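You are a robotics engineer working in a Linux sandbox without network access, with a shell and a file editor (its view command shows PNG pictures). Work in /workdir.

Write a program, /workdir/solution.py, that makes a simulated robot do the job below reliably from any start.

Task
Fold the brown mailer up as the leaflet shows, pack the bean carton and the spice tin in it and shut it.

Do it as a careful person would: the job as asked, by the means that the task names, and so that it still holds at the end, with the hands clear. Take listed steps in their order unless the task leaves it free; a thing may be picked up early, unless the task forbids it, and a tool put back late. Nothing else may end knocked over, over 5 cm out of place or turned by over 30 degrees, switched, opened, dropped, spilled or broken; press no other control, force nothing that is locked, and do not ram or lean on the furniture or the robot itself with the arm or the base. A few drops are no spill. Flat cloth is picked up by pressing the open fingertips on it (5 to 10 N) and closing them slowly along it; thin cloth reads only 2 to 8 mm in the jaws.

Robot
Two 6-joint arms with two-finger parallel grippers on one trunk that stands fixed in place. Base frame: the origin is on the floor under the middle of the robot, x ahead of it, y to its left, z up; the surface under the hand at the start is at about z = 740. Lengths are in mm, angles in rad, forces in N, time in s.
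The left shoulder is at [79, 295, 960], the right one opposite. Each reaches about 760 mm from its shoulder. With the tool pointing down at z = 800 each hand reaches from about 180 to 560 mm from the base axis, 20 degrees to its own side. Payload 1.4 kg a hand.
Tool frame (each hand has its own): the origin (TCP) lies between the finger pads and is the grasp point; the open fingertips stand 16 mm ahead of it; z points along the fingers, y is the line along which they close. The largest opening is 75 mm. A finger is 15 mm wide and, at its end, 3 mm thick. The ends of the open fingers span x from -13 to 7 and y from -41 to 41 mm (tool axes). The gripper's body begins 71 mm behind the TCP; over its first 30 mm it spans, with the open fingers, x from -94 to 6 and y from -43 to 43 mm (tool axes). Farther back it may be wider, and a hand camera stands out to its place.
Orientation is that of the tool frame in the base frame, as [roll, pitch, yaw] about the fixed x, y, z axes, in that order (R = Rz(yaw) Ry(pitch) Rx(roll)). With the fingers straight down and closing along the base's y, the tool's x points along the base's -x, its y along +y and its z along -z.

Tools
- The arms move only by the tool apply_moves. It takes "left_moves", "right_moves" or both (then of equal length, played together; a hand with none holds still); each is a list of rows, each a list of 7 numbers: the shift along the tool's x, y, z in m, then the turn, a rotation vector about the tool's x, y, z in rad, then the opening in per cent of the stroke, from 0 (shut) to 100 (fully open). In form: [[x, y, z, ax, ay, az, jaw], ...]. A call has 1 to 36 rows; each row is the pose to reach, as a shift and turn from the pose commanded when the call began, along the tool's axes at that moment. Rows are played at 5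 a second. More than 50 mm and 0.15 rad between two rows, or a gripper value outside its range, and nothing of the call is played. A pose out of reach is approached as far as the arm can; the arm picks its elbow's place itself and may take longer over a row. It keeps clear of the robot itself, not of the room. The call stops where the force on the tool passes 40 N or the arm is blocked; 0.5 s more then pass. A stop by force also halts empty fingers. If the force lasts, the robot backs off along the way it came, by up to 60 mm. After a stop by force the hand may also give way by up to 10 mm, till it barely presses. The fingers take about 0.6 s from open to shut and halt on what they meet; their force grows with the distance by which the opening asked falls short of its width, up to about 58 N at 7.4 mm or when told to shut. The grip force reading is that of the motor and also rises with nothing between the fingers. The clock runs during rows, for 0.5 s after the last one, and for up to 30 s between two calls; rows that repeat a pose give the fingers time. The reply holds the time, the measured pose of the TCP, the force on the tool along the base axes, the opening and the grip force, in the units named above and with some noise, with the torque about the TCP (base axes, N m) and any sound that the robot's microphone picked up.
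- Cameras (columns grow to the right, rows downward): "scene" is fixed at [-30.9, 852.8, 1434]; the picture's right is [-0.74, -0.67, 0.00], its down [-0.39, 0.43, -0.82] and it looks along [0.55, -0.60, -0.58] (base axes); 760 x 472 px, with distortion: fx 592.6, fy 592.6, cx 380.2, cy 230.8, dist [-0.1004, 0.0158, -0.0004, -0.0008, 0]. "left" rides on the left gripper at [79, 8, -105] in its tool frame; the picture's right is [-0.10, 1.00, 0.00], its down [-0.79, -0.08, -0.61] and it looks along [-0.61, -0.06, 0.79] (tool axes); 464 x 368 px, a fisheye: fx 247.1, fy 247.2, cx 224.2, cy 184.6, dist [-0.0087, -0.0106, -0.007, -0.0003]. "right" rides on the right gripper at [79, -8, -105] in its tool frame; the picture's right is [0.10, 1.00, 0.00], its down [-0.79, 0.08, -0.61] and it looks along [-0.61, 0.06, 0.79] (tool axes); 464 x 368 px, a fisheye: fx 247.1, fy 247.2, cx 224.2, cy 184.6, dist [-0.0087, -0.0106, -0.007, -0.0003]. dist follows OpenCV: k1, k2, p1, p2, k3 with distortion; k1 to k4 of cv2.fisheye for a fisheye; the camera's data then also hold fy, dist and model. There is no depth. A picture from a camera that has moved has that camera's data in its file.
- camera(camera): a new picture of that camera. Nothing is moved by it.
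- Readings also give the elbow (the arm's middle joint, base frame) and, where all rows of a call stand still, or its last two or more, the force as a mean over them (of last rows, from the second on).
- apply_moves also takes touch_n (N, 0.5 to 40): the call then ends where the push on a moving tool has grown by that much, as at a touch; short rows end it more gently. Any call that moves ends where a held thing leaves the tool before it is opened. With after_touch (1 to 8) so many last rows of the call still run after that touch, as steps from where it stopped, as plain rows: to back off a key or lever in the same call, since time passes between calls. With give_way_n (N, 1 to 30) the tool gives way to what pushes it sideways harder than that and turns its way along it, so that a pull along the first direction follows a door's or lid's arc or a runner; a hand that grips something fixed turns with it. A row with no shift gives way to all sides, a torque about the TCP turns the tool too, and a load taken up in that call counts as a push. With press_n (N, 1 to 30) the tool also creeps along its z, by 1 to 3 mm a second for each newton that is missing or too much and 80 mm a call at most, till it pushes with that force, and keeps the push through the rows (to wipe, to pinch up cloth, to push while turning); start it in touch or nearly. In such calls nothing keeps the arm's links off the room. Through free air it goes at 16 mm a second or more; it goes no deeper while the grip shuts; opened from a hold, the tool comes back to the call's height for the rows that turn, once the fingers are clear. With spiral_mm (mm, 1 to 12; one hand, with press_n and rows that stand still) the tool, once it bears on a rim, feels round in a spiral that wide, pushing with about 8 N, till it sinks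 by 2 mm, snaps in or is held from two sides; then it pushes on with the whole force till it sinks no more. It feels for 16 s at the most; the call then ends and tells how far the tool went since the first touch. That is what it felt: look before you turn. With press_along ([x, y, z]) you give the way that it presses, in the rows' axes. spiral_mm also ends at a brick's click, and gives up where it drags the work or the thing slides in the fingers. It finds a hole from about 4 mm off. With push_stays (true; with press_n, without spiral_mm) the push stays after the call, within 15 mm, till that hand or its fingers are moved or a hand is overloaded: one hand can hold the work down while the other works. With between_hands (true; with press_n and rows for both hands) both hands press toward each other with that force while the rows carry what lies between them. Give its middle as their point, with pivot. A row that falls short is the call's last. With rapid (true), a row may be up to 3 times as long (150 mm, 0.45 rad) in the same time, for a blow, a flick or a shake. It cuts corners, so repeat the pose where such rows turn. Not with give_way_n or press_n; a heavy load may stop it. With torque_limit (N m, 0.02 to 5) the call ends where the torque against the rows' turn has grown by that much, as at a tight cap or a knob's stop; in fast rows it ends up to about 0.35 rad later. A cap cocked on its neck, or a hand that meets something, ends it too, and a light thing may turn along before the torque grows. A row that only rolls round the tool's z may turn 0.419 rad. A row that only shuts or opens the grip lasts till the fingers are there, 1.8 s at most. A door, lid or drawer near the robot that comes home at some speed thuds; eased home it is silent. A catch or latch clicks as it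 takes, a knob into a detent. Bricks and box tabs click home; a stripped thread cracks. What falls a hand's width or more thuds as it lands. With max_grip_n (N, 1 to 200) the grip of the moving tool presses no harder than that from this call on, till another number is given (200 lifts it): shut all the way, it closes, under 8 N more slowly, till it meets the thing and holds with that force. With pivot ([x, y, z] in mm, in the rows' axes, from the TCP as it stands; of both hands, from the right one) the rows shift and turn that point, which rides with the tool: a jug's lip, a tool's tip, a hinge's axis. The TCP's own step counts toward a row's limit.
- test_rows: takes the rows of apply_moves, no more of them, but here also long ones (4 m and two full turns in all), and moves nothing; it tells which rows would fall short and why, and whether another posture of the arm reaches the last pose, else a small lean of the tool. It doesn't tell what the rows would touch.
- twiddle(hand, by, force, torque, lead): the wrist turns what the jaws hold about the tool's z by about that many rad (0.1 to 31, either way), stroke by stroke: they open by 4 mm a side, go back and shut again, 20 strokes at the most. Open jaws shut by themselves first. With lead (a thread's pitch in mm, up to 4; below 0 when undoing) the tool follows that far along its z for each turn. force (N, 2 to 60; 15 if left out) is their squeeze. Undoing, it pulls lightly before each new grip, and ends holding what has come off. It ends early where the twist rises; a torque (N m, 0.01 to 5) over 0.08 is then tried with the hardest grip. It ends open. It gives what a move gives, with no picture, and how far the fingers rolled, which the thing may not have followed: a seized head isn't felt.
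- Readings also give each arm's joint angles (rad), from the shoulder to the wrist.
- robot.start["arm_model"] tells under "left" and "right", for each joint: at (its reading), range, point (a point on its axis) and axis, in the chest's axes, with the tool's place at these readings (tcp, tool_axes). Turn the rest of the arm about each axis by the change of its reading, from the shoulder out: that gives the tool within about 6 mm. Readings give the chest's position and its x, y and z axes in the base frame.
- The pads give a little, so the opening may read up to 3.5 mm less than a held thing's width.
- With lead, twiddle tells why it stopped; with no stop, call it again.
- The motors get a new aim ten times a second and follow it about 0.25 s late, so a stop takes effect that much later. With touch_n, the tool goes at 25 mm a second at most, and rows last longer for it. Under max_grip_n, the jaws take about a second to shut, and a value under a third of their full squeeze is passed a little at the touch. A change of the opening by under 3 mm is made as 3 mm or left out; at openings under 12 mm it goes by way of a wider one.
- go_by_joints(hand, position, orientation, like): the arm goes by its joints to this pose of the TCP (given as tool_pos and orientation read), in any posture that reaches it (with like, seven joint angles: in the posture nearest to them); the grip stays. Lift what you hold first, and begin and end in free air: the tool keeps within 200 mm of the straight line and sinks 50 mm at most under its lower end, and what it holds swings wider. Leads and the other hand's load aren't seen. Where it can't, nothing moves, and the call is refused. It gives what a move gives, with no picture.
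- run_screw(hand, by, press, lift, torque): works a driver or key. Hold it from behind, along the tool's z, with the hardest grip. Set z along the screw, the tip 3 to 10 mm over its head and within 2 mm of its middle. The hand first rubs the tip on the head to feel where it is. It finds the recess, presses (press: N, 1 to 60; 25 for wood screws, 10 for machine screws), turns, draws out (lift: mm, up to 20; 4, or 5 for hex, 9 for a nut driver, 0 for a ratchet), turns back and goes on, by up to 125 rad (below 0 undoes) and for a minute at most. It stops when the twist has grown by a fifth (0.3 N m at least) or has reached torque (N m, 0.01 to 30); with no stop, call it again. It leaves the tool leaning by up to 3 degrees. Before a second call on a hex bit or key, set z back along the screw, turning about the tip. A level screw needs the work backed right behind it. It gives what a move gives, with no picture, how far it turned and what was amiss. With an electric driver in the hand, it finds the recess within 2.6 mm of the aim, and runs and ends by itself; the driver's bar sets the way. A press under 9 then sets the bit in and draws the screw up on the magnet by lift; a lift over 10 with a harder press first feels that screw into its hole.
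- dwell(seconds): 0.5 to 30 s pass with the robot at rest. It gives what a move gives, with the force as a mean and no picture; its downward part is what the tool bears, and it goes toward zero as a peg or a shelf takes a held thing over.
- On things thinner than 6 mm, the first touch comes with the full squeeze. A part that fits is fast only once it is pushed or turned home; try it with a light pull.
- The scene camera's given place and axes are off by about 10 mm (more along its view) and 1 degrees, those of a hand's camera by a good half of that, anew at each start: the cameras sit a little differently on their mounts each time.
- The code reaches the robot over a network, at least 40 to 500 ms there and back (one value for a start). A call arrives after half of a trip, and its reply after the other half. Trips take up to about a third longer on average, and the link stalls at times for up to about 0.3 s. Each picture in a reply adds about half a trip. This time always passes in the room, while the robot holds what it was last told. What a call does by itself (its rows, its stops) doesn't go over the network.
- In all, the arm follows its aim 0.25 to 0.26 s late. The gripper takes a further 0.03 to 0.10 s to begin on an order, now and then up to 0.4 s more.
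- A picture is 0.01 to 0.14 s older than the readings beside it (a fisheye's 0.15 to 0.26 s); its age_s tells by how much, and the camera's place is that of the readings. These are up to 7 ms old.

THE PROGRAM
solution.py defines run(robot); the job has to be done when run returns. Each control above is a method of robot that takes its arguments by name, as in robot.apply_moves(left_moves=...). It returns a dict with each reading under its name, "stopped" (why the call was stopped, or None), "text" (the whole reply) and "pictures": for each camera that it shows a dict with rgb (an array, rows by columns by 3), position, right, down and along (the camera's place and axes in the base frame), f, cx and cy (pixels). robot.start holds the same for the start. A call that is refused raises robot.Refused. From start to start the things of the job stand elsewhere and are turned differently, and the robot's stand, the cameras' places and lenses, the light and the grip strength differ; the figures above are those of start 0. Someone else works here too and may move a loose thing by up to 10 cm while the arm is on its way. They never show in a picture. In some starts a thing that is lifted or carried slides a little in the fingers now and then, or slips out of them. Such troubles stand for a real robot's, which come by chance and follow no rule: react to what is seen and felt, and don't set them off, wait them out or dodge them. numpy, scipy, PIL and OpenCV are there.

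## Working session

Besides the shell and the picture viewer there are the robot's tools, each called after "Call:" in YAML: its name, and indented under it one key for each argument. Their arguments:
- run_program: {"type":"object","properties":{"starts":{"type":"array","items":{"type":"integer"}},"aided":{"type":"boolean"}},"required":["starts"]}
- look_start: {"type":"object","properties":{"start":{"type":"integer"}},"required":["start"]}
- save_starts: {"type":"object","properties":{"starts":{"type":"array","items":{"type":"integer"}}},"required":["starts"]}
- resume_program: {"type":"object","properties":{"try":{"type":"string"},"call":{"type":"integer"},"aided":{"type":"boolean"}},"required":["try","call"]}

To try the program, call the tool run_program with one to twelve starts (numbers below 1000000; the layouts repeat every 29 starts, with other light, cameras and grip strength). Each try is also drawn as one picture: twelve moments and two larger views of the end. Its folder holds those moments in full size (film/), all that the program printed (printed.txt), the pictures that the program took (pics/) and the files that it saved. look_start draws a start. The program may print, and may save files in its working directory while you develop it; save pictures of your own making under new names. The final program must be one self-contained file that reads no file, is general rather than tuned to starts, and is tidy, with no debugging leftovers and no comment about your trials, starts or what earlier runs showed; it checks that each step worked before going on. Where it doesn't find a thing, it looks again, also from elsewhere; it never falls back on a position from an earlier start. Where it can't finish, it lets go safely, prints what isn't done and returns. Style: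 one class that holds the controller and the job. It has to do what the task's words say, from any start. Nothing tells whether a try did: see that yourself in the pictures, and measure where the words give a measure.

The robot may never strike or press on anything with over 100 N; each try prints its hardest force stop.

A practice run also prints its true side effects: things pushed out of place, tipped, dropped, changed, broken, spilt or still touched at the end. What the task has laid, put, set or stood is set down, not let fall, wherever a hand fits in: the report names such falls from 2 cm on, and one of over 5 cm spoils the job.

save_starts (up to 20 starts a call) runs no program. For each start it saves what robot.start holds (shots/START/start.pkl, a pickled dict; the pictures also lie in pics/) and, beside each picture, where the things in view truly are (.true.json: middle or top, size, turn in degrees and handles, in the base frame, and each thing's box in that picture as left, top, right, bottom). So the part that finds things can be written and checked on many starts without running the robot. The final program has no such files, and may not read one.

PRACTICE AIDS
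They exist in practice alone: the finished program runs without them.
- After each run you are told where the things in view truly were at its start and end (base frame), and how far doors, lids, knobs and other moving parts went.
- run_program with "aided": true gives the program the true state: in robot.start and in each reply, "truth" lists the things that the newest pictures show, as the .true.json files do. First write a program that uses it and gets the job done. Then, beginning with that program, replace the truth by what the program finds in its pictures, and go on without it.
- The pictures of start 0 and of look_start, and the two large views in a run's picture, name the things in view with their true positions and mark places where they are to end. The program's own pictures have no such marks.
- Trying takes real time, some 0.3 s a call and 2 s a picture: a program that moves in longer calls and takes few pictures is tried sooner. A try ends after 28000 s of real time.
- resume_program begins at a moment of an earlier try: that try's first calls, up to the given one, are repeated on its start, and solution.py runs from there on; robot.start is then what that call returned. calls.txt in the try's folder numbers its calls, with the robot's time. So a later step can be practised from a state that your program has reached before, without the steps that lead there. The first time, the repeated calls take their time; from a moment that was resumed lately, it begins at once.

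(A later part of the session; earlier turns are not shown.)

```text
Not done: pack the bean carton, stand the lid up, fold the flaps of the lid, shut the lid.

start 135: the program ran to its end; ended at 1727 s after 984 calls; force stops 0; side effects: none; picture: runs/152_start135/film.png
truly, at the start (base frame, mm): brown mailer middle [393.0, -105.0, 741.0], turned -118.0 degrees; bean carton middle [343.0, 267.0, 751.0], turned 53.0 degrees; brown mailer inside top [397.0, -106.0, 743.0], turned -118.0 degrees; spice tin middle [424.0, -406.0, 749.0], turned 105.0 degrees; brown mailer right inner wall middle [295.0, -292.0, 741.0], turned to 0.0 degrees (shut 90.0, open 0.0); brown mailer right wall top middle [312.0, -260.0, 741.0], turned to 0.0 degrees (shut 90.0, open 0.0); leaflet middle [706.0, 287.0, 873.0], turned -86.0 degrees; brown mailer right outer wall middle [329.0, -227.0, 741.0], turned to 0.0 degrees (shut 90.0, open 0.0); brown mailer right back ear middle [418.0, -261.0, 741.0], turned to 0.0 degrees (shut 90.0, open 0.0); brown mailer right front ear middle [251.0, -174.0, 741.0], turned to -0.0 degrees (shut 90.0, open 0.0); brown mailer right lid wing middle [507.0, -297.0, 741.0], turned to 0.0 degrees (shut 90.0, open 0.0); brown mailer left inner wall middle [491.0, 83.0, 741.0], turned to 0.0 degrees (shut 90.0, open 0.0)
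truly, at the end (base frame, mm): brown mailer left wall top middle [430.0, 97.0, 810.0], turned to 87.7 degrees (shut 90.0, open 0.0); brown mailer right wall top middle [442.0, -103.0, 810.0], turned to 89.8 degrees (shut 90.0, open 0.0); brown mailer left outer wall middle [429.0, 100.0, 776.0], turned to 89.6 degrees (shut 90.0, open 0.0); brown mailer right outer wall middle [442.0, -106.0, 776.0], turned to 89.6 degrees (shut 90.0, open 0.0); brown mailer left inner wall middle [430.0, 93.0, 776.0], turned to 91.7 degrees (shut 90.0, open 0.0); brown mailer left lid wing middle [431.0, 89.0, 782.0], turned to 89.1 degrees (shut 90.0, open 0.0); brown mailer right lid wing middle [442.0, -95.0, 782.0], turned to 89.1 degrees (shut 90.0, open 0.0); brown mailer right inner wall middle [441.0, -99.0, 776.0], turned to 89.6 degrees (shut 90.0, open 0.0); brown mailer front wall middle [374.0, -7.0, 775.0], turned to 89.2 degrees (shut 90.0, open 0.0); brown mailer lid middle [436.0, -3.0, 807.0], turned to 91.1 degrees (shut 90.0, open 0.0); leaflet middle [708.0, 287.0, 873.0], turned -86.0 degrees; brown mailer back wall middle [496.0, 1.0, 776.0], turned to 91.1 degrees (shut 90.0, open 0.0)
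truly, parts that move: brown mailer right inner wall turns from 90 (shut) to 0 (open) degrees: 0 at the start, -1.4 to 99.6 on the way, 89.6 at the end; brown mailer right wall top turns from 90 (shut) to 0 (open) degrees: 0 at the start, -0.2 to 98.6 on the way, 89.8 at the end; brown mailer right outer wall turns from 90 (shut) to 0 (open) degrees: 0 at the start, 0 to 90.4 on the way, 89.6 at the end; brown mailer right back ear turns from 90 (shut) to 0 (open) degrees: 0 at the start, -24.2 to 169.7 on the way, 89.6 at the end; brown mailer right front ear turns from 90 (shut) to 0 (open) degrees: -0 at the start, -60.7 to 147.5 on the way, 89.5 at the end; brown mailer right lid wing turns from 90 (shut) to 0 (open) degrees: 0 at the start, -0.2 to 161.7 on the way, 89.1 at the end; brown mailer left inner wall turns from 90 (shut) to 0 (open) degrees: 0 at the start, -1.1 to 112.1 on the way, 91.7 at the end; brown mailer back wall turns from 90 (shut) to 0 (open) degrees: -0 at the start, -0 to 147.4 on the way, 91.1 at the end
Trouble: the bean carton has slipped from the fingers

start 136: the program ran to its end; ended at 1665 s after 957 calls; force stops 0; side effects: none; picture: runs/152_start136/film.png
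truly, at the start (base frame, mm): brown mailer middle [465.0, -16.0, 741.0], turned -25.0 degrees; bean carton middle [475.0, 370.0, 751.0], turned -39.0 degrees; brown mailer inside top [467.0, -13.0, 743.0], turned -25.0 degrees; spice tin middle [486.0, -364.0, 749.0], turned -173.0 degrees; brown mailer left inner wall middle [274.0, 75.0, 741.0], turned to -0.0 degrees (shut 90.0, open 0.0); brown mailer left wall top middle [308.0, 59.0, 741.0], turned to -0.0 degrees (shut 90.0, open 0.0); brown mailer left back ear middle [391.0, 124.0, 741.0], turned to 0.0 degrees (shut 90.0, open 0.0); brown mailer left outer wall middle [341.0, 43.0, 741.0], turned to -0.0 degrees (shut 90.0, open 0.0); brown mailer left front ear middle [310.0, -46.0, 741.0], turned to -0.0 degrees (shut 90.0, open 0.0); brown mailer front wall middle [424.0, -102.0, 741.0], turned to 0.0 degrees (shut 90.0, open 0.0); brown mailer left lid wing middle [441.0, 206.0, 741.0], turned to 0.0 degrees (shut 90.0, open 0.0); brown mailer back wall middle [507.0, 70.0, 741.0], turned to -0.0 degrees (shut 90.0, open 0.0); brown mailer lid middle [547.0, 155.0, 741.0], turned to -0.0 degrees (shut 90.0, open 0.0); brown mailer right front ear middle [540.0, -156.0, 741.0], turned to -0.0 degrees (shut 90.0, open 0.0); brown mailer tuck flap middle [586.0, 236.0, 741.0], turned to -0.0 degrees (shut 90.0, open 0.0); brown mailer right outer wall middle [590.0, -75.0, 741.0], turned to 0.0 degrees (shut 90.0, open 0.0)
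truly, at the end (base frame, mm): brown mailer left wall top middle [425.0, 98.0, 810.0], turned to 89.2 degrees (shut 90.0, open 0.0); brown mailer right wall top middle [437.0, -102.0, 809.0], turned to 91.0 degrees (shut 90.0, open 0.0); brown mailer left outer wall middle [425.0, 101.0, 776.0], turned to 89.6 degrees (shut 90.0, open 0.0); brown mailer right outer wall middle [437.0, -106.0, 776.0], turned to 89.6 degrees (shut 90.0, open 0.0); brown mailer left inner wall middle [426.0, 94.0, 776.0], turned to 90.2 degrees (shut 90.0, open 0.0); brown mailer left lid wing middle [427.0, 90.0, 782.0], turned to 89.1 degrees (shut 90.0, open 0.0); brown mailer right lid wing middle [437.0, -94.0, 782.0], turned to 89.1 degrees (shut 90.0, open 0.0); brown mailer right inner wall middle [437.0, -99.0, 776.0], turned to 88.4 degrees (shut 90.0, open 0.0); brown mailer front wall middle [369.0, -6.0, 775.0], turned to 89.2 degrees (shut 90.0, open 0.0); brown mailer lid middle [431.0, -2.0, 807.0], turned to 91.1 degrees (shut 90.0, open 0.0); brown mailer back wall middle [492.0, 1.0, 776.0], turned to 91.1 degrees (shut 90.0, open 0.0)
truly, parts that move: brown mailer left inner wall turns from 90 (shut) to 0 (open) degrees: -0 at the start, -1.4 to 111.1 on the way, 90.2 at the end; brown mailer left wall top turns from 90 (shut) to 0 (open) degrees: -0 at the start, -0.1 to 92 on the way, 89.2 at the end; brown mailer left back ear turns from 90 (shut) to 0 (open) degrees: 0 at the start, -27.9 to 164.8 on the way, 89.6 at the end; brown mailer left outer wall turns from 90 (shut) to 0 (open) degrees: -0 at the start, -0 to 90.5 on the way, 89.6 at the end; brown mailer left front ear turns from 90 (shut) to 0 (open) degrees: -0 at the start, -68 to 153.6 on the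 way, 89.5 at the end; brown mailer front wall turns from 90 (shut) to 0 (open) degrees: 0 at the start, 0 to 158.3 on the way, 89.2 at the end; brown mailer left lid wing turns from 90 (shut) to 0 (open) degrees: 0 at the start, 0 to 172 on the way, 89.1 at the end; brown mailer back wall turns from 90 (shut) to 0 (open) degrees: -0 at the start, -0 to 148.8 on the way, 91.1 at the end

start 137: the program ran to its end; ended at 1683 s after 941 calls; force stops 0; side effects: none; picture: runs/152_start137/film.png
truly, at the start (base frame, mm): brown mailer middle [308.0, -117.0, 741.0], turned -77.0 degrees; bean carton middle [401.0, 372.0, 751.0], turned 126.0 degrees; brown mailer inside top [312.0, -116.0, 743.0], turned -77.0 degrees; spice tin middle [344.0, -510.0, 749.0], turned 125.0 degrees; brown mailer front wall middle [215.0, -138.0, 741.0], turned to 0.0 degrees (shut 90.0, open 0.0); brown mailer right front ear middle [245.0, -263.0, 741.0], turned to -0.0 degrees (shut 90.0, open 0.0); brown mailer right outer wall middle [339.0, -251.0, 741.0], turned to 0.0 degrees (shut 90.0, open 0.0); brown mailer right wall top middle [347.0, -288.0, 741.0], turned to 0.0 degrees (shut 90.0, open 0.0); brown mailer right back ear middle [429.0, -220.0, 741.0], turned to 0.0 degrees (shut 90.0, open 0.0); brown mailer back wall middle [402.0, -96.0, 741.0], turned to -0.0 degrees (shut 90.0, open 0.0); brown mailer right inner wall middle [356.0, -323.0, 741.0], turned to 0.0 degrees (shut 90.0, open 0.0); brown mailer left front ear middle [188.0, -14.0, 741.0], turned to -0.0 degrees (shut 90.0, open 0.0); brown mailer left outer wall middle [278.0, 17.0, 741.0], turned to 0.0 degrees (shut 90.0, open 0.0); leaflet middle [660.0, 287.0, 873.0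], turned -72.0 degrees; brown mailer left back ear middle [372.0, 28.0, 741.0], turned to 0.0 degrees (shut 90.0, open 0.0); brown mailer right lid wing middle [520.0, -189.0, 741.0], turned to 0.0 degrees (shut 90.0, open 0.0)
truly, at the end (base frame, mm): brown mailer left wall top middle [423.0, 99.0, 810.0], turned to 87.9 degrees (shut 90.0, open 0.0); brown mailer right wall top middle [439.0, -100.0, 810.0], turned to 88.5 degrees (shut 90.0, open 0.0); brown mailer left outer wall middle [423.0, 103.0, 776.0], turned to 89.6 degrees (shut 90.0, open 0.0); brown mailer right outer wall middle [439.0, -104.0, 776.0], turned to 89.6 degrees (shut 90.0, open 0.0); brown mailer left inner wall middle [423.0, 96.0, 776.0], turned to 91.5 degrees (shut 90.0, open 0.0); brown mailer left lid wing middle [424.0, 92.0, 782.0], turned to 89.1 degrees (shut 90.0, open 0.0); brown mailer right lid wing middle [439.0, -93.0, 782.0], turned to 89.1 degrees (shut 90.0, open 0.0); brown mailer right inner wall middle [438.0, -97.0, 776.0], turned to 90.9 degrees (shut 90.0, open 0.0); leaflet middle [660.0, 287.0, 873.0], turned -72.0 degrees; brown mailer front wall middle [369.0, -5.0, 775.0], turned to 89.2 degrees (shut 90.0, open 0.0); brown mailer tuck flap middle [372.0, -5.0, 774.0], turned to 88.6 degrees (shut 90.0, open 0.0); brown mailer lid middle [431.0, -1.0, 807.0], turned to 91.1 degrees (shut 90.0, open 0.0)
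truly, parts that move: brown mailer front wall turns from 90 (shut) to 0 (open) degrees: 0 at the start, 0 to 156.7 on the way, 89.2 at the end; brown mailer right front ear turns from 90 (shut) to 0 (open) degrees: -0 at the start, -62.8 to 146.1 on the way, 89.5 at the end; brown mailer right outer wall turns from 90 (shut) to 0 (open) degrees: 0 at the start, 0 to 90.4 on the way, 89.6 at the end; brown mailer right wall top turns from 90 (shut) to 0 (open) degrees: 0 at the start, 0 to 98.7 on the way, 88.5 at the end; brown mailer right back ear turns from 90 (shut) to 0 (open) degrees: 0 at the start, -27.3 to 172 on the way, 89.6 at the end; brown mailer back wall turns from 90 (shut) to 0 (open) degrees: -0 at the start, -0 to 148.3 on the way, 91.1 at the end; brown mailer right inner wall turns from 90 (shut) to 0 (open) degrees: 0 at the start, 0 to 110.2 on the way, 90.9 at the end; brown mailer left front ear turns from 90 (shut) to 0 (open) degrees: -0 at the start, -62.8 to 148.6 on the way, 89.5 at the end

start 138: the program ran to its end; ended at 1733 s after 965 calls; force stops 0; side effects: none; picture: runs/152_start138/film.png
truly, at the start (base frame, mm): brown mailer middle [417.0, -1.0, 741.0], turned -166.0 degrees; bean carton middle [450.0, 395.0, 751.0], turned -178.0 degrees; brown mailer inside top [418.0, -5.0, 743.0], turned -166.0 degrees; spice tin middle [286.0, -352.0, 749.0], turned 18.0 degrees; brown mailer right lid wing middle [348.0, -213.0, 741.0], turned to 0.0 degrees (shut 90.0, open 0.0); brown mailer right back ear middle [316.0, -123.0, 741.0], turned to 0.0 degrees (shut 90.0, open 0.0); brown mailer right front ear middle [271.0, 60.0, 741.0], turned to -0.0 degrees (shut 90.0, open 0.0); brown mailer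 front wall middle [395.0, 92.0, 741.0], turned to 0.0 degrees (shut 90.0, open 0.0); brown mailer back wall middle [440.0, -94.0, 741.0], turned to -0.0 degrees (shut 90.0, open 0.0); brown mailer lid middle [462.0, -185.0, 741.0], turned to -0.0 degrees (shut 90.0, open 0.0); brown mailer right outer wall middle [284.0, -34.0, 741.0], turned to 0.0 degrees (shut 90.0, open 0.0); brown mailer right wall top middle [247.0, -43.0, 741.0], turned to 0.0 degrees (shut 90.0, open 0.0); brown mailer tuck flap middle [484.0, -273.0, 741.0], turned to -0.0 degrees (shut 90.0, open 0.0); brown mailer right inner wall middle [212.0, -51.0, 741.0], turned to 0.0 degrees (shut 90.0, open 0.0); brown mailer left front ear middle [519.0, 121.0, 741.0], turned to -0.0 degrees (shut 90.0, open 0.0); brown mailer left lid wing middle [576.0, -157.0, 741.0], turned to 0.0 degrees (shut 90.0, open 0.0)
truly, at the end (base frame, mm): brown mailer left wall top middle [422.0, 97.0, 810.0], turned to 89.1 degrees (shut 90.0, open 0.0); brown mailer right wall top middle [435.0, -103.0, 810.0], turned to 90.0 degrees (shut 90.0, open 0.0); brown mailer left outer wall middle [421.0, 100.0, 776.0], turned to 89.6 degrees (shut 90.0, open 0.0); brown mailer right outer wall middle [435.0, -106.0, 776.0], turned to 89.6 degrees (shut 90.0, open 0.0); brown mailer left inner wall middle [422.0, 93.0, 776.0], turned to 90.3 degrees (shut 90.0, open 0.0); brown mailer left lid wing middle [423.0, 89.0, 782.0], turned to 90.0 degrees (shut 90.0, open 0.0); brown mailer right lid wing middle [435.0, -95.0, 782.0], turned to 89.1 degrees (shut 90.0, open 0.0); brown mailer right inner wall middle [434.0, -99.0, 776.0], turned to 89.4 degrees (shut 90.0, open 0.0); brown mailer front wall middle [366.0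, -7.0, 775.0], turned to 89.2 degrees (shut 90.0, open 0.0); brown mailer lid middle [428.0, -3.0, 807.0], turned to 91.1 degrees (shut 90.0, open 0.0); leaflet middle [686.0, 334.0, 873.0], turned -89.0 degrees; brown mailer back wall middle [489.0, 1.0, 776.0], turned to 91.1 degrees (shut 90.0, open 0.0)
truly, parts that move: brown mailer right lid wing turns from 90 (shut) to 0 (open) degrees: 0 at the start, 0 to 163.6 on the way, 89.1 at the end; brown mailer right back ear turns from 90 (shut) to 0 (open) degrees: 0 at the start, -25.3 to 164.1 on the way, 89.6 at the end; brown mailer right front ear turns from 90 (shut) to 0 (open) degrees: -0 at the start, -67.4 to 149.3 on the way, 89.5 at the end; brown mailer front wall turns from 90 (shut) to 0 (open) degrees: 0 at the start, 0 to 158.2 on the way, 89.2 at the end; brown mailer back wall turns from 90 (shut) to 0 (open) degrees: -0 at the start, -0 to 147.9 on the way, 91.1 at the end; brown mailer lid turns from 90 (shut) to 0 (open) degrees: -0 at the start, -32.4 to 91.1 on the way, 91.1 at the end; brown mailer right outer wall turns from 90 (shut) to 0 (open) degrees: 0 at the start, 0 to 90.4 on the way, 89.6 at the end; brown mailer right wall top turns from 90 (shut) to 0 (open) degrees: 0 at the start, -0.2 to 99.8 on the way, 90 at the end

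start 139: the program ran to its end; ended at 1604 s after 953 calls; force stops 0; side effects: none; picture: runs/152_start139/film.png
truly, at the start (base frame, mm): brown mailer middle [366.0, -16.0, 741.0], turned -141.0 degrees; bean carton middle [372.0, 425.0, 751.0], turned 151.0 degrees; brown mailer inside top [369.0, -19.0, 743.0], turned -141.0 degrees; spice tin middle [383.0, -421.0, 749.0], turned -23.0 degrees; brown mailer right back ear middle [327.0, -170.0, 741.0], turned to 0.0 degrees (shut 90.0, open 0.0); brown mailer front wall middle [306.0, 58.0, 741.0], turned to 0.0 degrees (shut 90.0, open 0.0); brown mailer right lid wing middle [396.0, -237.0, 741.0], turned to 0.0 degrees (shut 90.0, open 0.0); brown mailer left front ear middle [405.0, 138.0, 741.0], turned to -0.0 degrees (shut 90.0, open 0.0); brown mailer right outer wall middle [260.0, -103.0, 741.0], turned to 0.0 degrees (shut 90.0, open 0.0); brown mailer back wall middle [427.0, -90.0, 741.0], turned to -0.0 degrees (shut 90.0, open 0.0); brown mailer right wall top middle [231.0, -127.0, 741.0], turned to 0.0 degrees (shut 90.0, open 0.0); brown mailer lid middle [486.0, -162.0, 741.0], turned to -0.0 degrees (shut 90.0, open 0.0); brown mailer right inner wall middle [203.0, -150.0, 741.0], turned to 0.0 degrees (shut 90.0, open 0.0); brown mailer left outer wall middle [473.0, 71.0, 741.0], turned to 0.0 degrees (shut 90.0, open 0.0); brown mailer right front ear middle [208.0, -24.0, 741.0], turned to -0.0 degrees (shut 90.0, open 0.0); brown mailer left wall top middle [502.0, 95.0, 741.0], turned to 0.0 degrees (shut 90.0, open 0.0)
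truly, at the end (base frame, mm): brown mailer right wall top middle [440.0, -102.0, 810.0], turned to 89.8 degrees (shut 90.0, open 0.0); brown mailer left wall top middle [425.0, 98.0, 810.0], turned to 87.9 degrees (shut 90.0, open 0.0); brown mailer right outer wall middle [441.0, -105.0, 776.0], turned to 89.6 degrees (shut 90.0, open 0.0); brown mailer left outer wall middle [425.0, 102.0, 776.0], turned to 89.6 degrees (shut 90.0, open 0.0); brown mailer right lid wing middle [440.0, -94.0, 782.0], turned to 89.1 degrees (shut 90.0, open 0.0); brown mailer right inner wall middle [440.0, -98.0, 776.0], turned to 89.6 degrees (shut 90.0, open 0.0); brown mailer left inner wall middle [425.0, 94.0, 776.0], turned to 91.5 degrees (shut 90.0, open 0.0); brown mailer left lid wing middle [426.0, 90.0, 782.0], turned to 89.1 degrees (shut 90.0, open 0.0); brown mailer front wall middle [371.0, -6.0, 775.0], turned to 89.3 degrees (shut 90.0, open 0.0); brown mailer lid middle [433.0, -2.0, 807.0], turned to 91.1 degrees (shut 90.0, open 0.0); brown mailer back wall middle [493.0, 3.0, 776.0], turned to 91.1 degrees (shut 90.0, open 0.0)
truly, parts that move: brown mailer right back ear turns from 90 (shut) to 0 (open) degrees: 0 at the start, -27.4 to 168.2 on the way, 89.5 at the end; brown mailer front wall turns from 90 (shut) to 0 (open) degrees: 0 at the start, 0 to 156.2 on the way, 89.3 at the end; brown mailer right lid wing turns from 90 (shut) to 0 (open) degrees: 0 at the start, -0.1 to 162.9 on the way, 89.1 at the end; brown mailer left front ear turns from 90 (shut) to 0 (open) degrees: -0 at the start, -61.6 to 151.5 on the way, 89.5 at the end; brown mailer right outer wall turns from 90 (shut) to 0 (open) degrees: 0 at the start, 0 to 90.4 on the way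, 89.6 at the end; brown mailer back wall turns from 90 (shut) to 0 (open) degrees: -0 at the start, -0 to 148.5 on the way, 91.1 at the end; brown mailer right wall top turns from 90 (shut) to 0 (open) degrees: 0 at the start, 0 to 99.8 on the way, 89.8 at the end; brown mailer lid turns from 90 (shut) to 0 (open) degrees: -0 at the start, -30 to 91.1 on the way, 91.1 at the end

start 140: the program ran to its end; ended at 1667 s after 956 calls; force stops 0; side effects: none; picture: runs/152_start140/film.png
truly, at the start (base frame, mm): brown mailer middle [532.0, 112.0, 741.0], turned 139.0 degrees; bean carton middle [433.0, 423.0, 751.0], turned -39.0 degrees; brown mailer inside top [529.0, 109.0, 743.0], turned 139.0 degrees; spice tin middle [399.0, -410.0, 749.0], turned -153.0 degrees; brown mailer right inner wall middle [371.0, 249.0, 741.0], turned to 0.0 degrees (shut 90.0, open 0.0); brown mailer right wall top middle [399.0, 225.0, 741.0], turned to 0.0 degrees (shut 90.0, open 0.0); brown mailer right front ear middle [496.0, 266.0, 741.0], turned to -0.0 degrees (shut 90.0, open 0.0); brown mailer tuck flap middle [350.0, -101.0, 741.0], turned to -0.0 degrees (shut 90.0, open 0.0); brown mailer right outer wall middle [427.0, 201.0, 741.0], turned to 0.0 degrees (shut 90.0, open 0.0)
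truly, at the end (base frame, mm): brown mailer right wall top middle [430.0, -111.0, 809.0], turned to 90.9 degrees (shut 90.0, open 0.0); brown mailer left wall top middle [412.0, 89.0, 810.0], turned to 87.8 degrees (shut 90.0, open 0.0); brown mailer right outer wall middle [430.0, -114.0, 776.0], turned to 89.6 degrees (shut 90.0, open 0.0); brown mailer left outer wall middle [412.0, 92.0, 776.0], turned to 89.6 degrees (shut 90.0, open 0.0); brown mailer right lid wing middle [430.0, -103.0, 782.0], turned to 89.1 degrees (shut 90.0, open 0.0); brown mailer right inner wall middle [429.0, -107.0, 776.0], turned to 88.5 degrees (shut 90.0, open 0.0); brown mailer left inner wall middle [413.0, 85.0, 776.0], turned to 91.6 degrees (shut 90.0, open 0.0); brown mailer left lid wing middle [414.0, 81.0, 782.0], turned to 89.1 degrees (shut 90.0, open 0.0); brown mailer front wall middle [359.0, -16.0, 775.0], turned to 89.3 degrees (shut 90.0, open 0.0); brown mailer tuck flap middle [362.0, -16.0, 774.0], turned to 88.5 degrees (shut 90.0, open 0.0); brown mailer lid middle [421.0, -11.0, 807.0], turned to 91.2 degrees (shut 90.0, open 0.0)
truly, parts that move: brown mailer right inner wall turns from 90 (shut) to 0 (open) degrees: 0 at the start, -1 to 99.7 on the way, 88.5 at the end; brown mailer right wall top turns from 90 (shut) to 0 (open) degrees: 0 at the start, 0 to 99.2 on the way, 90.9 at the end; brown mailer right front ear turns from 90 (shut) to 0 (open) degrees: -0 at the start, -62.2 to 153.1 on the way, 89.5 at the end; brown mailer tuck flap turns from 90 (shut) to 0 (open) degrees: -0 at the start, -1.4 to 127.3 on the way, 88.5 at the end; brown mailer right outer wall turns from 90 (shut) to 0 (open) degrees: 0 at the start, 0 to 90.4 on the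 way, 89.6 at the end; brown mailer left lid wing turns from 90 (shut) to 0 (open) degrees: 0 at the start, -0.1 to 172 on the way, 89.1 at the end; brown mailer lid turns from 90 (shut) to 0 (open) degrees: -0 at the start, -29.1 to 91.2 on the way, 91.2 at the end; brown mailer right lid wing turns from 90 (shut) to 0 (open) degrees: 0 at the start, 0 to 162.1 on the way, 89.1 at the end

start 141: the program ran to its end; ended at 1658 s after 970 calls; force stops 0; side effects: none; picture: runs/152_start141/film.png
truly, at the start (base frame, mm): brown mailer middle [356.0, 80.0, 741.0], turned -140.0 degrees; bean carton middle [345.0, 402.0, 751.0], turned 31.0 degrees; brown mailer inside top [358.0, 77.0, 743.0], turned -140.0 degrees; spice tin middle [414.0, -348.0, 749.0], turned -31.0 degrees; brown mailer right back ear middle [318.0, -74.0, 741.0], turned to 0.0 degrees (shut 90.0, open 0.0); brown mailer right lid wing middle [387.0, -141.0, 741.0], turned to 0.0 degrees (shut 90.0, open 0.0); brown mailer right outer wall middle [250.0, -8.0, 741.0], turned to 0.0 degrees (shut 90.0, open 0.0); brown mailer right wall top middle [221.0, -32.0, 741.0], turned to 0.0 degrees (shut 90.0, open 0.0); brown mailer right inner wall middle [193.0, -55.0, 741.0], turned to 0.0 degrees (shut 90.0, open 0.0); brown mailer back wall middle [417.0, 7.0, 741.0], turned to -0.0 degrees (shut 90.0, open 0.0); brown mailer lid middle [477.0, -65.0, 741.0], turned to -0.0 degrees (shut 90.0, open 0.0); brown mailer left front ear middle [393.0, 234.0, 741.0], turned to -0.0 degrees (shut 90.0, open 0.0); brown mailer front wall middle [295.0, 154.0, 741.0], turned to 0.0 degrees (shut 90.0, open 0.0); brown mailer right front ear middle [198.0, 71.0, 741.0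], turned to -0.0 degrees (shut 90.0, open 0.0); brown mailer tuck flap middle [535.0, -135.0, 741.0], turned to -0.0 degrees (shut 90.0, open 0.0); brown mailer left outer wall middle [461.0, 168.0, 741.0], turned to 0.0 degrees (shut 90.0, open 0.0)
truly, at the end (base frame, mm): brown mailer right wall top middle [448.0, -109.0, 810.0], turned to 89.1 degrees (shut 90.0, open 0.0); brown mailer left wall top middle [430.0, 91.0, 810.0], turned to 88.0 degrees (shut 90.0, open 0.0); brown mailer right outer wall middle [448.0, -112.0, 776.0], turned to 89.6 degrees (shut 90.0, open 0.0); brown mailer right inner wall middle [448.0, -105.0, 776.0], turned to 90.3 degrees (shut 90.0, open 0.0); brown mailer right lid wing middle [448.0, -100.0, 782.0], turned to 90.4 degrees (shut 90.0, open 0.0); brown mailer left outer wall middle [430.0, 94.0, 776.0], turned to 89.6 degrees (shut 90.0, open 0.0); brown mailer left inner wall middle [430.0, 87.0, 776.0], turned to 91.4 degrees (shut 90.0, open 0.0); brown mailer left lid wing middle [432.0, 83.0, 782.0], turned to 89.2 degrees (shut 90.0, open 0.0); brown mailer front wall middle [377.0, -14.0, 775.0], turned to 89.4 degrees (shut 90.0, open 0.0); brown mailer tuck flap middle [381.0, -14.0, 774.0], turned to 88.1 degrees (shut 90.0, open 0.0); brown mailer lid middle [440.0, -9.0, 807.0], turned to 91.5 degrees (shut 90.0, open 0.0); leaflet middle [698.0, 374.0, 873.0], turned -86.0 degrees
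truly, parts that move: brown mailer right back ear turns from 90 (shut) to 0 (open) degrees: 0 at the start, -18.9 to 163.3 on the way, 89.6 at the end; brown mailer right lid wing turns from 90 (shut) to 0 (open) degrees: 0 at the start, -0.1 to 163.9 on the way, 90.4 at the end; brown mailer right outer wall turns from 90 (shut) to 0 (open) degrees: 0 at the start, 0 to 90.4 on the way, 89.6 at the end; brown mailer right wall top turns from 90 (shut) to 0 (open) degrees: 0 at the start, 0 to 99.8 on the way, 89.1 at the end; brown mailer right inner wall turns from 90 (shut) to 0 (open) degrees: 0 at the start, -1.5 to 109.6 on the way, 90.3 at the end; brown mailer back wall turns from 90 (shut) to 0 (open) degrees: -0 at the start, -0 to 145.3 on the way, 90.7 at the end; brown mailer lid turns from 90 (shut) to 0 (open) degrees: -0 at the start, -29.3 to 91.5 on the way, 91.5 at the end; brown mailer left front ear turns from 90 (shut) to 0 (open) degrees: -0 at the start, -63.6 to 150.4 on the way, 89.5 at the end

start 142: the program ran to its end; ended at 2511 s after 1245 calls; force stops 0; side effects: none; picture: runs/152_start142/film.png
truly, at the start (base frame, mm): brown mailer middle [472.0, -80.0, 741.0], turned 155.0 degrees; bean carton middle [317.0, 304.0, 751.0], turned 119.0 degrees; brown mailer inside top [470.0, -84.0, 743.0], turned 155.0 degrees; spice tin middle [491.0, -475.0, 749.0], turned 124.0 degrees; brown mailer right inner wall middle [279.0, 8.0, 741.0], turned to 0.0 degrees (shut 90.0, open 0.0); brown mailer right wall top middle [313.0, -8.0, 741.0], turned to 0.0 degrees (shut 90.0, open 0.0); brown mailer right outer wall middle [347.0, -23.0, 741.0], turned to 0.0 degrees (shut 90.0, open 0.0); brown mailer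 right front ear middle [395.0, 59.0, 741.0], turned to -0.0 degrees (shut 90.0, open 0.0); brown mailer right lid wing middle [286.0, -204.0, 741.0], turned to 0.0 degrees (shut 90.0, open 0.0); brown mailer lid middle [393.0, -252.0, 741.0], turned to -0.0 degrees (shut 90.0, open 0.0); brown mailer right back ear middle [317.0, -113.0, 741.0], turned to 0.0 degrees (shut 90.0, open 0.0); brown mailer tuck flap middle [356.0, -335.0, 741.0], turned to -0.0 degrees (shut 90.0, open 0.0); brown mailer back wall middle [432.0, -167.0, 741.0], turned to -0.0 degrees (shut 90.0, open 0.0); brown mailer left lid wing middle [500.0, -302.0, 741.0], turned to 0.0 degrees (shut 90.0, open 0.0); brown mailer front wall middle [511.0, 7.0, 741.0], turned to 0.0 degrees (shut 90.0, open 0.0); brown mailer left back ear middle [549.0, -219.0, 741.0], turned to 0.0 degrees (shut 90.0, open 0.0)
truly, at the end (base frame, mm): brown mailer middle [468.0, -10.0, 741.0], turned -76.0 degrees; bean carton middle [476.0, 21.0, 754.0], turned -78.0 degrees; spice tin middle [481.0, -69.0, 752.0], turned -166.0 degrees; brown mailer left wall top middle [445.0, 87.0, 810.0], turned to 88.3 degrees (shut 90.0, open 0.0); brown mailer left lid wing middle [443.0, 79.0, 822.0], turned to 89.1 degrees (shut 90.0, open 0.0); brown mailer right lid wing middle [486.0, -101.0, 822.0], turned to 88.8 degrees (shut 90.0, open 0.0); brown mailer right wall top middle [492.0, -108.0, 809.0], turned to 90.4 degrees (shut 90.0, open 0.0); brown mailer left outer wall middle [444.0, 90.0, 776.0], turned to 89.6 degrees (shut 90.0, open 0.0); brown mailer tuck flap middle [408.0, -25.0, 857.0], turned to 74.1 degrees (shut 90.0, open 0.0); brown mailer right outer wall middle [493.0, -111.0, 776.0],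 turned to 89.6 degrees (shut 90.0, open 0.0); brown mailer front wall middle [409.0, -25.0, 775.0], turned to 90.9 degrees (shut 90.0, open 0.0); brown mailer lid middle [479.0, -8.0, 843.0], turned to 54.8 degrees (shut 90.0, open 0.0); brown mailer back wall middle [528.0, 4.0, 776.0], turned to 91.1 degrees (shut 90.0, open 0.0)
truly, parts that move: brown mailer right inner wall turns from 90 (shut) to 0 (open) degrees: 0 at the start, -1.2 to 108 on the way, 89 at the end; brown mailer right wall top turns from 90 (shut) to 0 (open) degrees: 0 at the start, 0 to 99.8 on the way, 90.4 at the end; brown mailer right outer wall turns from 90 (shut) to 0 (open) degrees: 0 at the start, 0 to 90.4 on the way, 89.6 at the end; brown mailer right front ear turns from 90 (shut) to 0 (open) degrees: -0 at the start, -66.7 to 151.6 on the way, 89.6 at the end; brown mailer right lid wing turns from 90 (shut) to 0 (open) degrees: 0 at the start, -0.1 to 162.1 on the way, 88.8 at the end; brown mailer lid turns from 90 (shut) to 0 (open) degrees: -0 at the start, -31.6 to 86.9 on the way, 54.8 at the end; brown mailer right back ear turns from 90 (shut) to 0 (open) degrees: 0 at the start, -26.9 to 167.2 on the way, 89.6 at the end; brown mailer tuck flap turns from 90 (shut) to 0 (open) degrees: -0 at the start, -1.4 to 129.8 on the way, 74.1 at the end
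Trouble: the bean carton has slipped from the fingers
Not done: shut the lid.

start 143: the program ran to its end; ended at 1863 s after 1062 calls; force stops 0; side effects: none; picture: runs/152_start143/film.png
truly, at the start (base frame, mm): brown mailer middle [463.0, -164.0, 741.0], turned -89.0 degrees; bean carton middle [398.0, 180.0, 751.0], turned -100.0 degrees; brown mailer inside top [467.0, -164.0, 743.0], turned -89.0 degrees; spice tin middle [522.0, -487.0, 749.0], turned -94.0 degrees; brown mailer left front ear middle [367.0, -37.0, 741.0], turned to -0.0 degrees (shut 90.0, open 0.0); brown mailer front wall middle [367.0, -165.0, 741.0], turned to 0.0 degrees (shut 90.0, open 0.0); brown mailer left outer wall middle [461.0, -26.0, 741.0], turned to 0.0 degrees (shut 90.0, open 0.0); brown mailer left wall top middle [461.0, 11.0, 741.0], turned to 0.0 degrees (shut 90.0, open 0.0); brown mailer left inner wall middle [460.0, 48.0, 741.0], turned to 0.0 degrees (shut 90.0, open 0.0); brown mailer left back ear middle [555.0, -35.0, 741.0], turned to 0.0 degrees (shut 90.0, open 0.0); brown mailer right front ear middle [370.0, -292.0, 741.0], turned to -0.0 degrees (shut 90.0, open 0.0); brown mailer back wall middle [558.0, -163.0, 741.0], turned to -0.0 degrees (shut 90.0, open 0.0); brown mailer right outer wall middle [464.0, -301.0, 741.0], turned to 0.0 degrees (shut 90.0, open 0.0); brown mailer right inner wall middle [465.0, -375.0, 741.0], turned to 0.0 degrees (shut 90.0, open 0.0); brown mailer right wall top middle [465.0, -339.0, 741.0], turned to 0.0 degrees (shut 90.0, open 0.0); brown mailer left lid wing middle [651.0, -44.0, 741.0], turned to 0.0 degrees (shut 90.0, open 0.0)
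truly, at the end (base frame, mm): brown mailer right wall top middle [456.0, -115.0, 810.0], turned to 90.0 degrees (shut 90.0, open 0.0); brown mailer left wall top middle [412.0, 80.0, 810.0], turned to 87.4 degrees (shut 90.0, open 0.0); brown mailer right outer wall middle [457.0, -118.0, 776.0], turned to 89.6 degrees (shut 90.0, open 0.0); brown mailer right lid wing middle [455.0, -107.0, 782.0], turned to 89.1 degrees (shut 90.0, open 0.0); brown mailer right inner wall middle [455.0, -112.0, 776.0], turned to 89.4 degrees (shut 90.0, open 0.0); brown mailer left outer wall middle [411.0, 84.0, 776.0], turned to 89.6 degrees (shut 90.0, open 0.0); brown mailer left inner wall middle [413.0, 77.0, 776.0], turned to 92.0 degrees (shut 90.0, open 0.0); brown mailer left lid wing middle [414.0, 73.0, 782.0], turned to 89.1 degrees (shut 90.0, open 0.0); brown mailer front wall middle [374.0, -31.0, 775.0], turned to 89.2 degrees (shut 90.0, open 0.0); brown mailer lid middle [434.0, -17.0, 807.0], turned to 91.1 degrees (shut 90.0, open 0.0)
truly, parts that move: brown mailer left front ear turns from 90 (shut) to 0 (open) degrees: -0 at the start, -60.4 to 149.6 on the way, 89.5 at the end; brown mailer front wall turns from 90 (shut) to 0 (open) degrees: 0 at the start, 0 to 156 on the way, 89.2 at the end; brown mailer left outer wall turns from 90 (shut) to 0 (open) degrees: 0 at the start, 0 to 90.4 on the way, 89.6 at the end; brown mailer left wall top turns from 90 (shut) to 0 (open) degrees: 0 at the start, 0 to 89.2 on the way, 87.4 at the end; brown mailer left inner wall turns from 90 (shut) to 0 (open) degrees: 0 at the start, -1.3 to 112 on the way, 92 at the end; brown mailer left back ear turns from 90 (shut) to 0 (open) degrees: 0 at the start, -29.6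 to 163 on the way, 89.6 at the end; brown mailer right front ear turns from 90 (shut) to 0 (open) degrees: -0 at the start, -60.4 to 150 on the way, 89.5 at the end; brown mailer back wall turns from 90 (shut) to 0 (open) degrees: -0 at the start, -0 to 149.5 on the way, 91.1 at the end
```

```bash
cd /workdir && for s in 133 142 143 134; do echo == $s; ls runs/152_start$s | head; ls runs/152_start$s/pics | tail -3; wc -l runs/152_start$s/calls.txt; done; cat src/70_steps.py
```

```text
== 133
calls.txt
film
film.png
pics
printed.txt
solution.py
984_right.png
996_left.json
996_left.png
1158 runs/152_start133/calls.txt
== 142
calls.txt
film
film.png
pics
printed.txt
solution.py
990_left.png
994_left.json
994_left.png
1245 runs/152_start142/calls.txt
== 143
calls.txt
film
film.png
pics
printed.txt
solution.py
942_right.png
999_left.json
999_left.png
1062 runs/152_start143/calls.txt
== 134
calls.txt
film
film.png
pics
printed.txt
solution.py
994_right.png
997_left.json
997_left.png
985 runs/152_start134/calls.txt

    # ---- The steps of the leaflet

    def off(self, goal):
        """How far the mailer is from the goal, counting a degree as 3 mm."""
        return max(norm(goal[:3, 3] - self.box[:3, 3]), 3 * abs(wrap(yaw_of(goal) - yaw_of(self.box))))

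    def laid_out(self):
        return self.off(self.station) < 18 and self.box[0, 3] > STATION - 8

    def lay_out(self):
        """Turn the blank so that its lid points to one hand and its front wall to the other."""
        self.clear_way()
        self.slide(self.station)

    def start_lid(self):
        self.assign(HANDS[self.side > 0], self.side)
        self.pin(PIN, 0, 35, 18)
        self.pry(across(0), (0, 310.5), (0, -1), (0, 61.7), 7, 1.6, 38, .7)
        self.folds['lid'] = 9
        self.unpin()

    def start_walls(self):
        """Bend the stiff creases of both long walls for the first time."""
        self.assign(HANDS[self.side > 0], self.side)
        flat = self.folds['front'] < 10
        self.pin(PIN, 0, -74 if flat else 35, 16)
        ways = [self.way(across(lean, 22), (0, y, z), gap=0) for lean, y, z in UNDER_LID]
        self.jump(self.worker, ways[0])
        self.work(*ways, step=15)
        if flat:
            self.bend_front(55)
            self.unpin(65)
            self.help(self.way(PIN, (0, 25, 68)))
            self.pinned = self.bear_down(self.helper, self.way(PIN, (0, 35, 3)), 18)
        self.work(*[self.on_wall(1, a, force=np.interp(a, [12, 25], [0, 1]))
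                    for a in range(14, 75, 6)], hold=2)
        self.folds.update(front=18, back=32, lid=24)
        self.work(self.on_wall(1, 20, 85, force=0), self.on_wall(1, 15, 150, force=0))
        self.unpin()

    def fold_back_wall(self):
        """Bend the back wall far over; the pin makes way for the lid while the wall is held down."""
        self.assign(HANDS[self.side > 0], self.side)
        self.pin(PIN, 0, -40, 17)
        self.raise_wall(1)
        push, self.pinned = self.pinned, None
        retreat = [self.way(PIN, (0, y, z)) for y, z in ((-42, 3), (-54, 14), (-98, 14))]
        self.help(*retreat, step=12)
        self.crease_wall(1)
        self.help(*retreat[::-1], retreat[0]._replace(force=-push * UP), step=12)
        self.pinned = push
        self.release_wall(1)
        self.folds.update({('back ear', side): -12 for side in SIDES}, lid=0)
        self.unpin(45)

    def fold_front_wall(self):
        self.assign(HANDS[self.side < 0], self.side)
        self.pin(across(0, 22), 50, 20, 16)
        self.raise_wall(-1)
        self.crease_wall(-1)
        self.release_wall(-1)
        self.folds.update({('front ear', side): -28 for side in SIDES})
        self.unpin(20)

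    def move_box(self, hand, side, goal):
        self.assign(hand, side)
        self.stand_by(self.helper)
        self.carry(goal)

    def take_side(self, side):
        """Put the working hand over a side wall and hold the floor down with the other one."""
        self.assign(HANDS[side > 0], side)
        self.pin(along(-10, 27), -37, -8, 20)

    def fold_ears(self, side):
        self.take_side(side)
        for end, name in ((1, 'back ear'), (-1, 'front ear')):
            if self.folds[name, side] < 75:
                self.fold_ear(end, 170 if end > 0 else 155)
                self.folds[name, side] = 84
        self.unpin(20)

    def start_side_wall(self, side):
        self.take_side(side)
        if not self.rolled(-side):
            for end in WALLS:
                self.draw_upright(end)
        self.pry(along(0, 25), (242, -8), (-1, 0), (103.3, 0), 7, 1.8, 40)
        self.folds.update({('outer', side): 3, ('ridge', side): 12})
        self.unpin(20)

    def rolled(self, side):
        return self.folds['outer', side] > 80 and sum(map(self.folds.get, side_wall(side))) > 250

    def fold_side_wall(self, side):
        self.take_side(side)
        if self.rolled(side):
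            self.jump(self.worker, self.way(along(0, 25), (100, -8, 110), gap=36))
            self.work(self.way(along(0, 25), (100, -8, 26)))
        else:
            self.roll_side()
        self.folds.update(dict.fromkeys([*side_wall(side), *ears(side), *WALLS.values()], 89.7))
        self.press_tabs(side)
        self.unpin(20)

    def pack(self, item):
        self.find(item)
        if self.choose_grip(item, [item.tilt]) is None:
            around = grown(covered([self.box], [PANELS['floor'][3]]), 110)
            self.park(item, np.minimum(depth_in(around == 0) - depth_in(around), self.table + 10))
        self.stand_by(HANDS[item.hand == 'left'])
        grip = self.pick(item, [item.tilt])
        origin, self.places[item] = self.places[item], None
        try:
            self.play({item.hand: [shifted(self.holding(origin, grip), 70 * UP)._replace(gap=0)]})
            self.stow(item)
        except Snag:
            if self.holds(item):
                self.settle(item.hand)
                self.let_up(item.hand, 60)
                self.jump(item.hand, shifted(self.holding(origin, grip), 70 * UP)._replace(gap=0), 60)
                self.set_down(item, origin, grip)
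            raise

    def stand_lid_up(self):
        self.assign('left', -1)
        self.clamp_lid()
        self.bend_lid(38)
        self.unclamp_lid()

    def fold_flaps(self):
        """Fold the left wing, and hold the lid by it while the right wing and the tuck are folded."""
        self.assign('left', -1)
        clamp = self.folds['wing', -1] < 60 and self.folds['tuck'] < 45
        if clamp:
            self.clamp_lid()
        self.fold_flap(WING, 160)
        self.work(self.pinching(CLAMP, 158), step=8)
        self.work(self.pinching(CLAMP, 170)._replace(gap=0), hold=4, max_grip_n=45)
        if self.read_gap('left') < 3.5:
            raise Snag('the fingers have lost the wing')
        self.folds['wing', -1] = 160
        if clamp:
            self.unclamp_lid()
        self.assign('right')
        self.pinned = .1
        for flap, target, rest in ((WING, 162, 100), (TUCK, 126, 68)):
            if self.folds[flap.name] < rest - 13:
                self.fold_flap(flap, target)
                self.leave_flap(flap)
                self.folds[flap.name] = rest
        self.pinned = None
        self.stand_by('right')
        self.assign('left', -1)
        self.leave_flap(WING)
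        self.folds['wing', -1] = 100

    def shut(self):
        self.stand_by('left')
        self.assign('right')
        if self.folds['lid'] < 60 or self.folds['lid'] + self.folds['tuck'] < 150:
            self.lead_tuck()
        else:
            self.jump(self.worker, self.on_lid(self.folds['lid'] - 20, 0))
        self.press_lid()
        self.let_up('left', 50)
        self.folds.update(lid=90, tuck=90)

    def steps(self):
        """The steps, each with whether it is done, what does it and the hinges that it bends."""
        folds = self.folds
        walls, wings = list(WALLS.values()), [('wing', side) for side in SIDES]
        top = ['lid', 'tuck', *wings]
        sided = any(folds['outer', side] > 45 for side in SIDES)
        upright = {wall: sided or folds[wall] > (
            68 if self.off(self.station) > 100 else 84 - 4 * self.tries[f'raise the {wall} wall'])
            for wall in WALLS.values()}
        started = all(upright.values()) or (folds['front'] > 9 and folds['back'] > 19) or folds['back'] > 60
        lifted = started or self.height('tuck') > 14
        closed = folds['lid'] > SUNK
        flapped = folds['tuck'] > 55 and min(map(folds.get, wings)) > 80
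        steps = [
            Step('lay the blank out', lifted or self.laid_out(), self.lay_out, []),
            Step('lift the lid', lifted, self.start_lid, ['lid']),
            Step('start the long walls', started, self.start_walls, [*walls, 'lid']),
            Step('raise the back wall', upright['back'], self.fold_back_wall, [*walls, 'lid']),
            Step('raise the front wall', upright['front'], self.fold_front_wall, walls),
            Step('turn the mailer', sided or self.off(self.bench) < 18,
                 partial(self.move_box, HANDS[self.side > 0], self.side, self.bench), walls)]
        steps += [Step(f'fold the {HANDS[side > 0]} ears in', min(map(folds.get, ears(side))) > 68,
                       partial(self.fold_ears, side), walls + ears(side)) for side in SIDES]
        for side in SIDES[::-1]:
            steps += [Step(f'lift the {HANDS[side > 0]} wall',
                           folds['outer', side] > 30 or self.height(('inner', side)) > 13,
                           partial(self.start_side_wall, side), side_wall(side)[:2]),
                      Step(f'roll the {HANDS[side > 0]} wall in', self.rolled(side) and self.tabs[side] > 0,
                           partial(self.fold_side_wall, side), walls + ears(side) + side_wall(side))]
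        steps.append(Step('set the box straight', closed or self.off(BERTH) < (35 if self.packed else 16),
                          partial(self.move_box, 'right', 1, BERTH), ['lid']))
        steps += [Step(f'pack the {item.name}', item in self.packed, partial(self.pack, item), ['lid'])
                  for item in ITEMS]
        return steps + [
            Step('stand the lid up', folds['lid'] > 0 or folds['wing', 1] > 20, self.stand_lid_up, ['lid']),
            Step('fold the flaps of the lid', closed or flapped, self.fold_flaps, top),
            Step('set the wings square', closed or max(map(folds.get, wings)) < 96,
                 partial(self.spread_wings, 88), top),
            Step('shut the lid', folds['lid'] > 86.5, self.shut, top)]

    def attempt(self, act, *arguments):
        """Try something; if it goes wrong, say so and get the hands free."""
        try:
            act(*arguments)
        except (Snag, self.robot.Refused) as snag:
            print(f'Trouble: {snag}')
            self.withdraw()
            return False
        return True

    def advance(self, step):
        """Do the step, and look at what has come of it."""
        self.tries[step.name] += 1
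        self.attempt(step.act)
        return any(self.attempt(self.inspect, step.hinges) for _ in range(3))

    def undone(self):
        return [step for step in self.steps() if not step.done]

    def run(self):
        if not any(self.attempt(self.survey) for _ in range(2)):
            print('Nothing is done: the blank has not been found.')
            return
        while self.undone():
            step = self.undone()[0]
            if self.tries[step.name] >= TRIES or not self.advance(step):
                print('Not done: ' + ', '.join(step.name for step in self.undone()) + '.')
                break
        for hand in HANDS:
            self.attempt(self.stand_by, hand)


def run(robot):
    Packer(robot).run()
```

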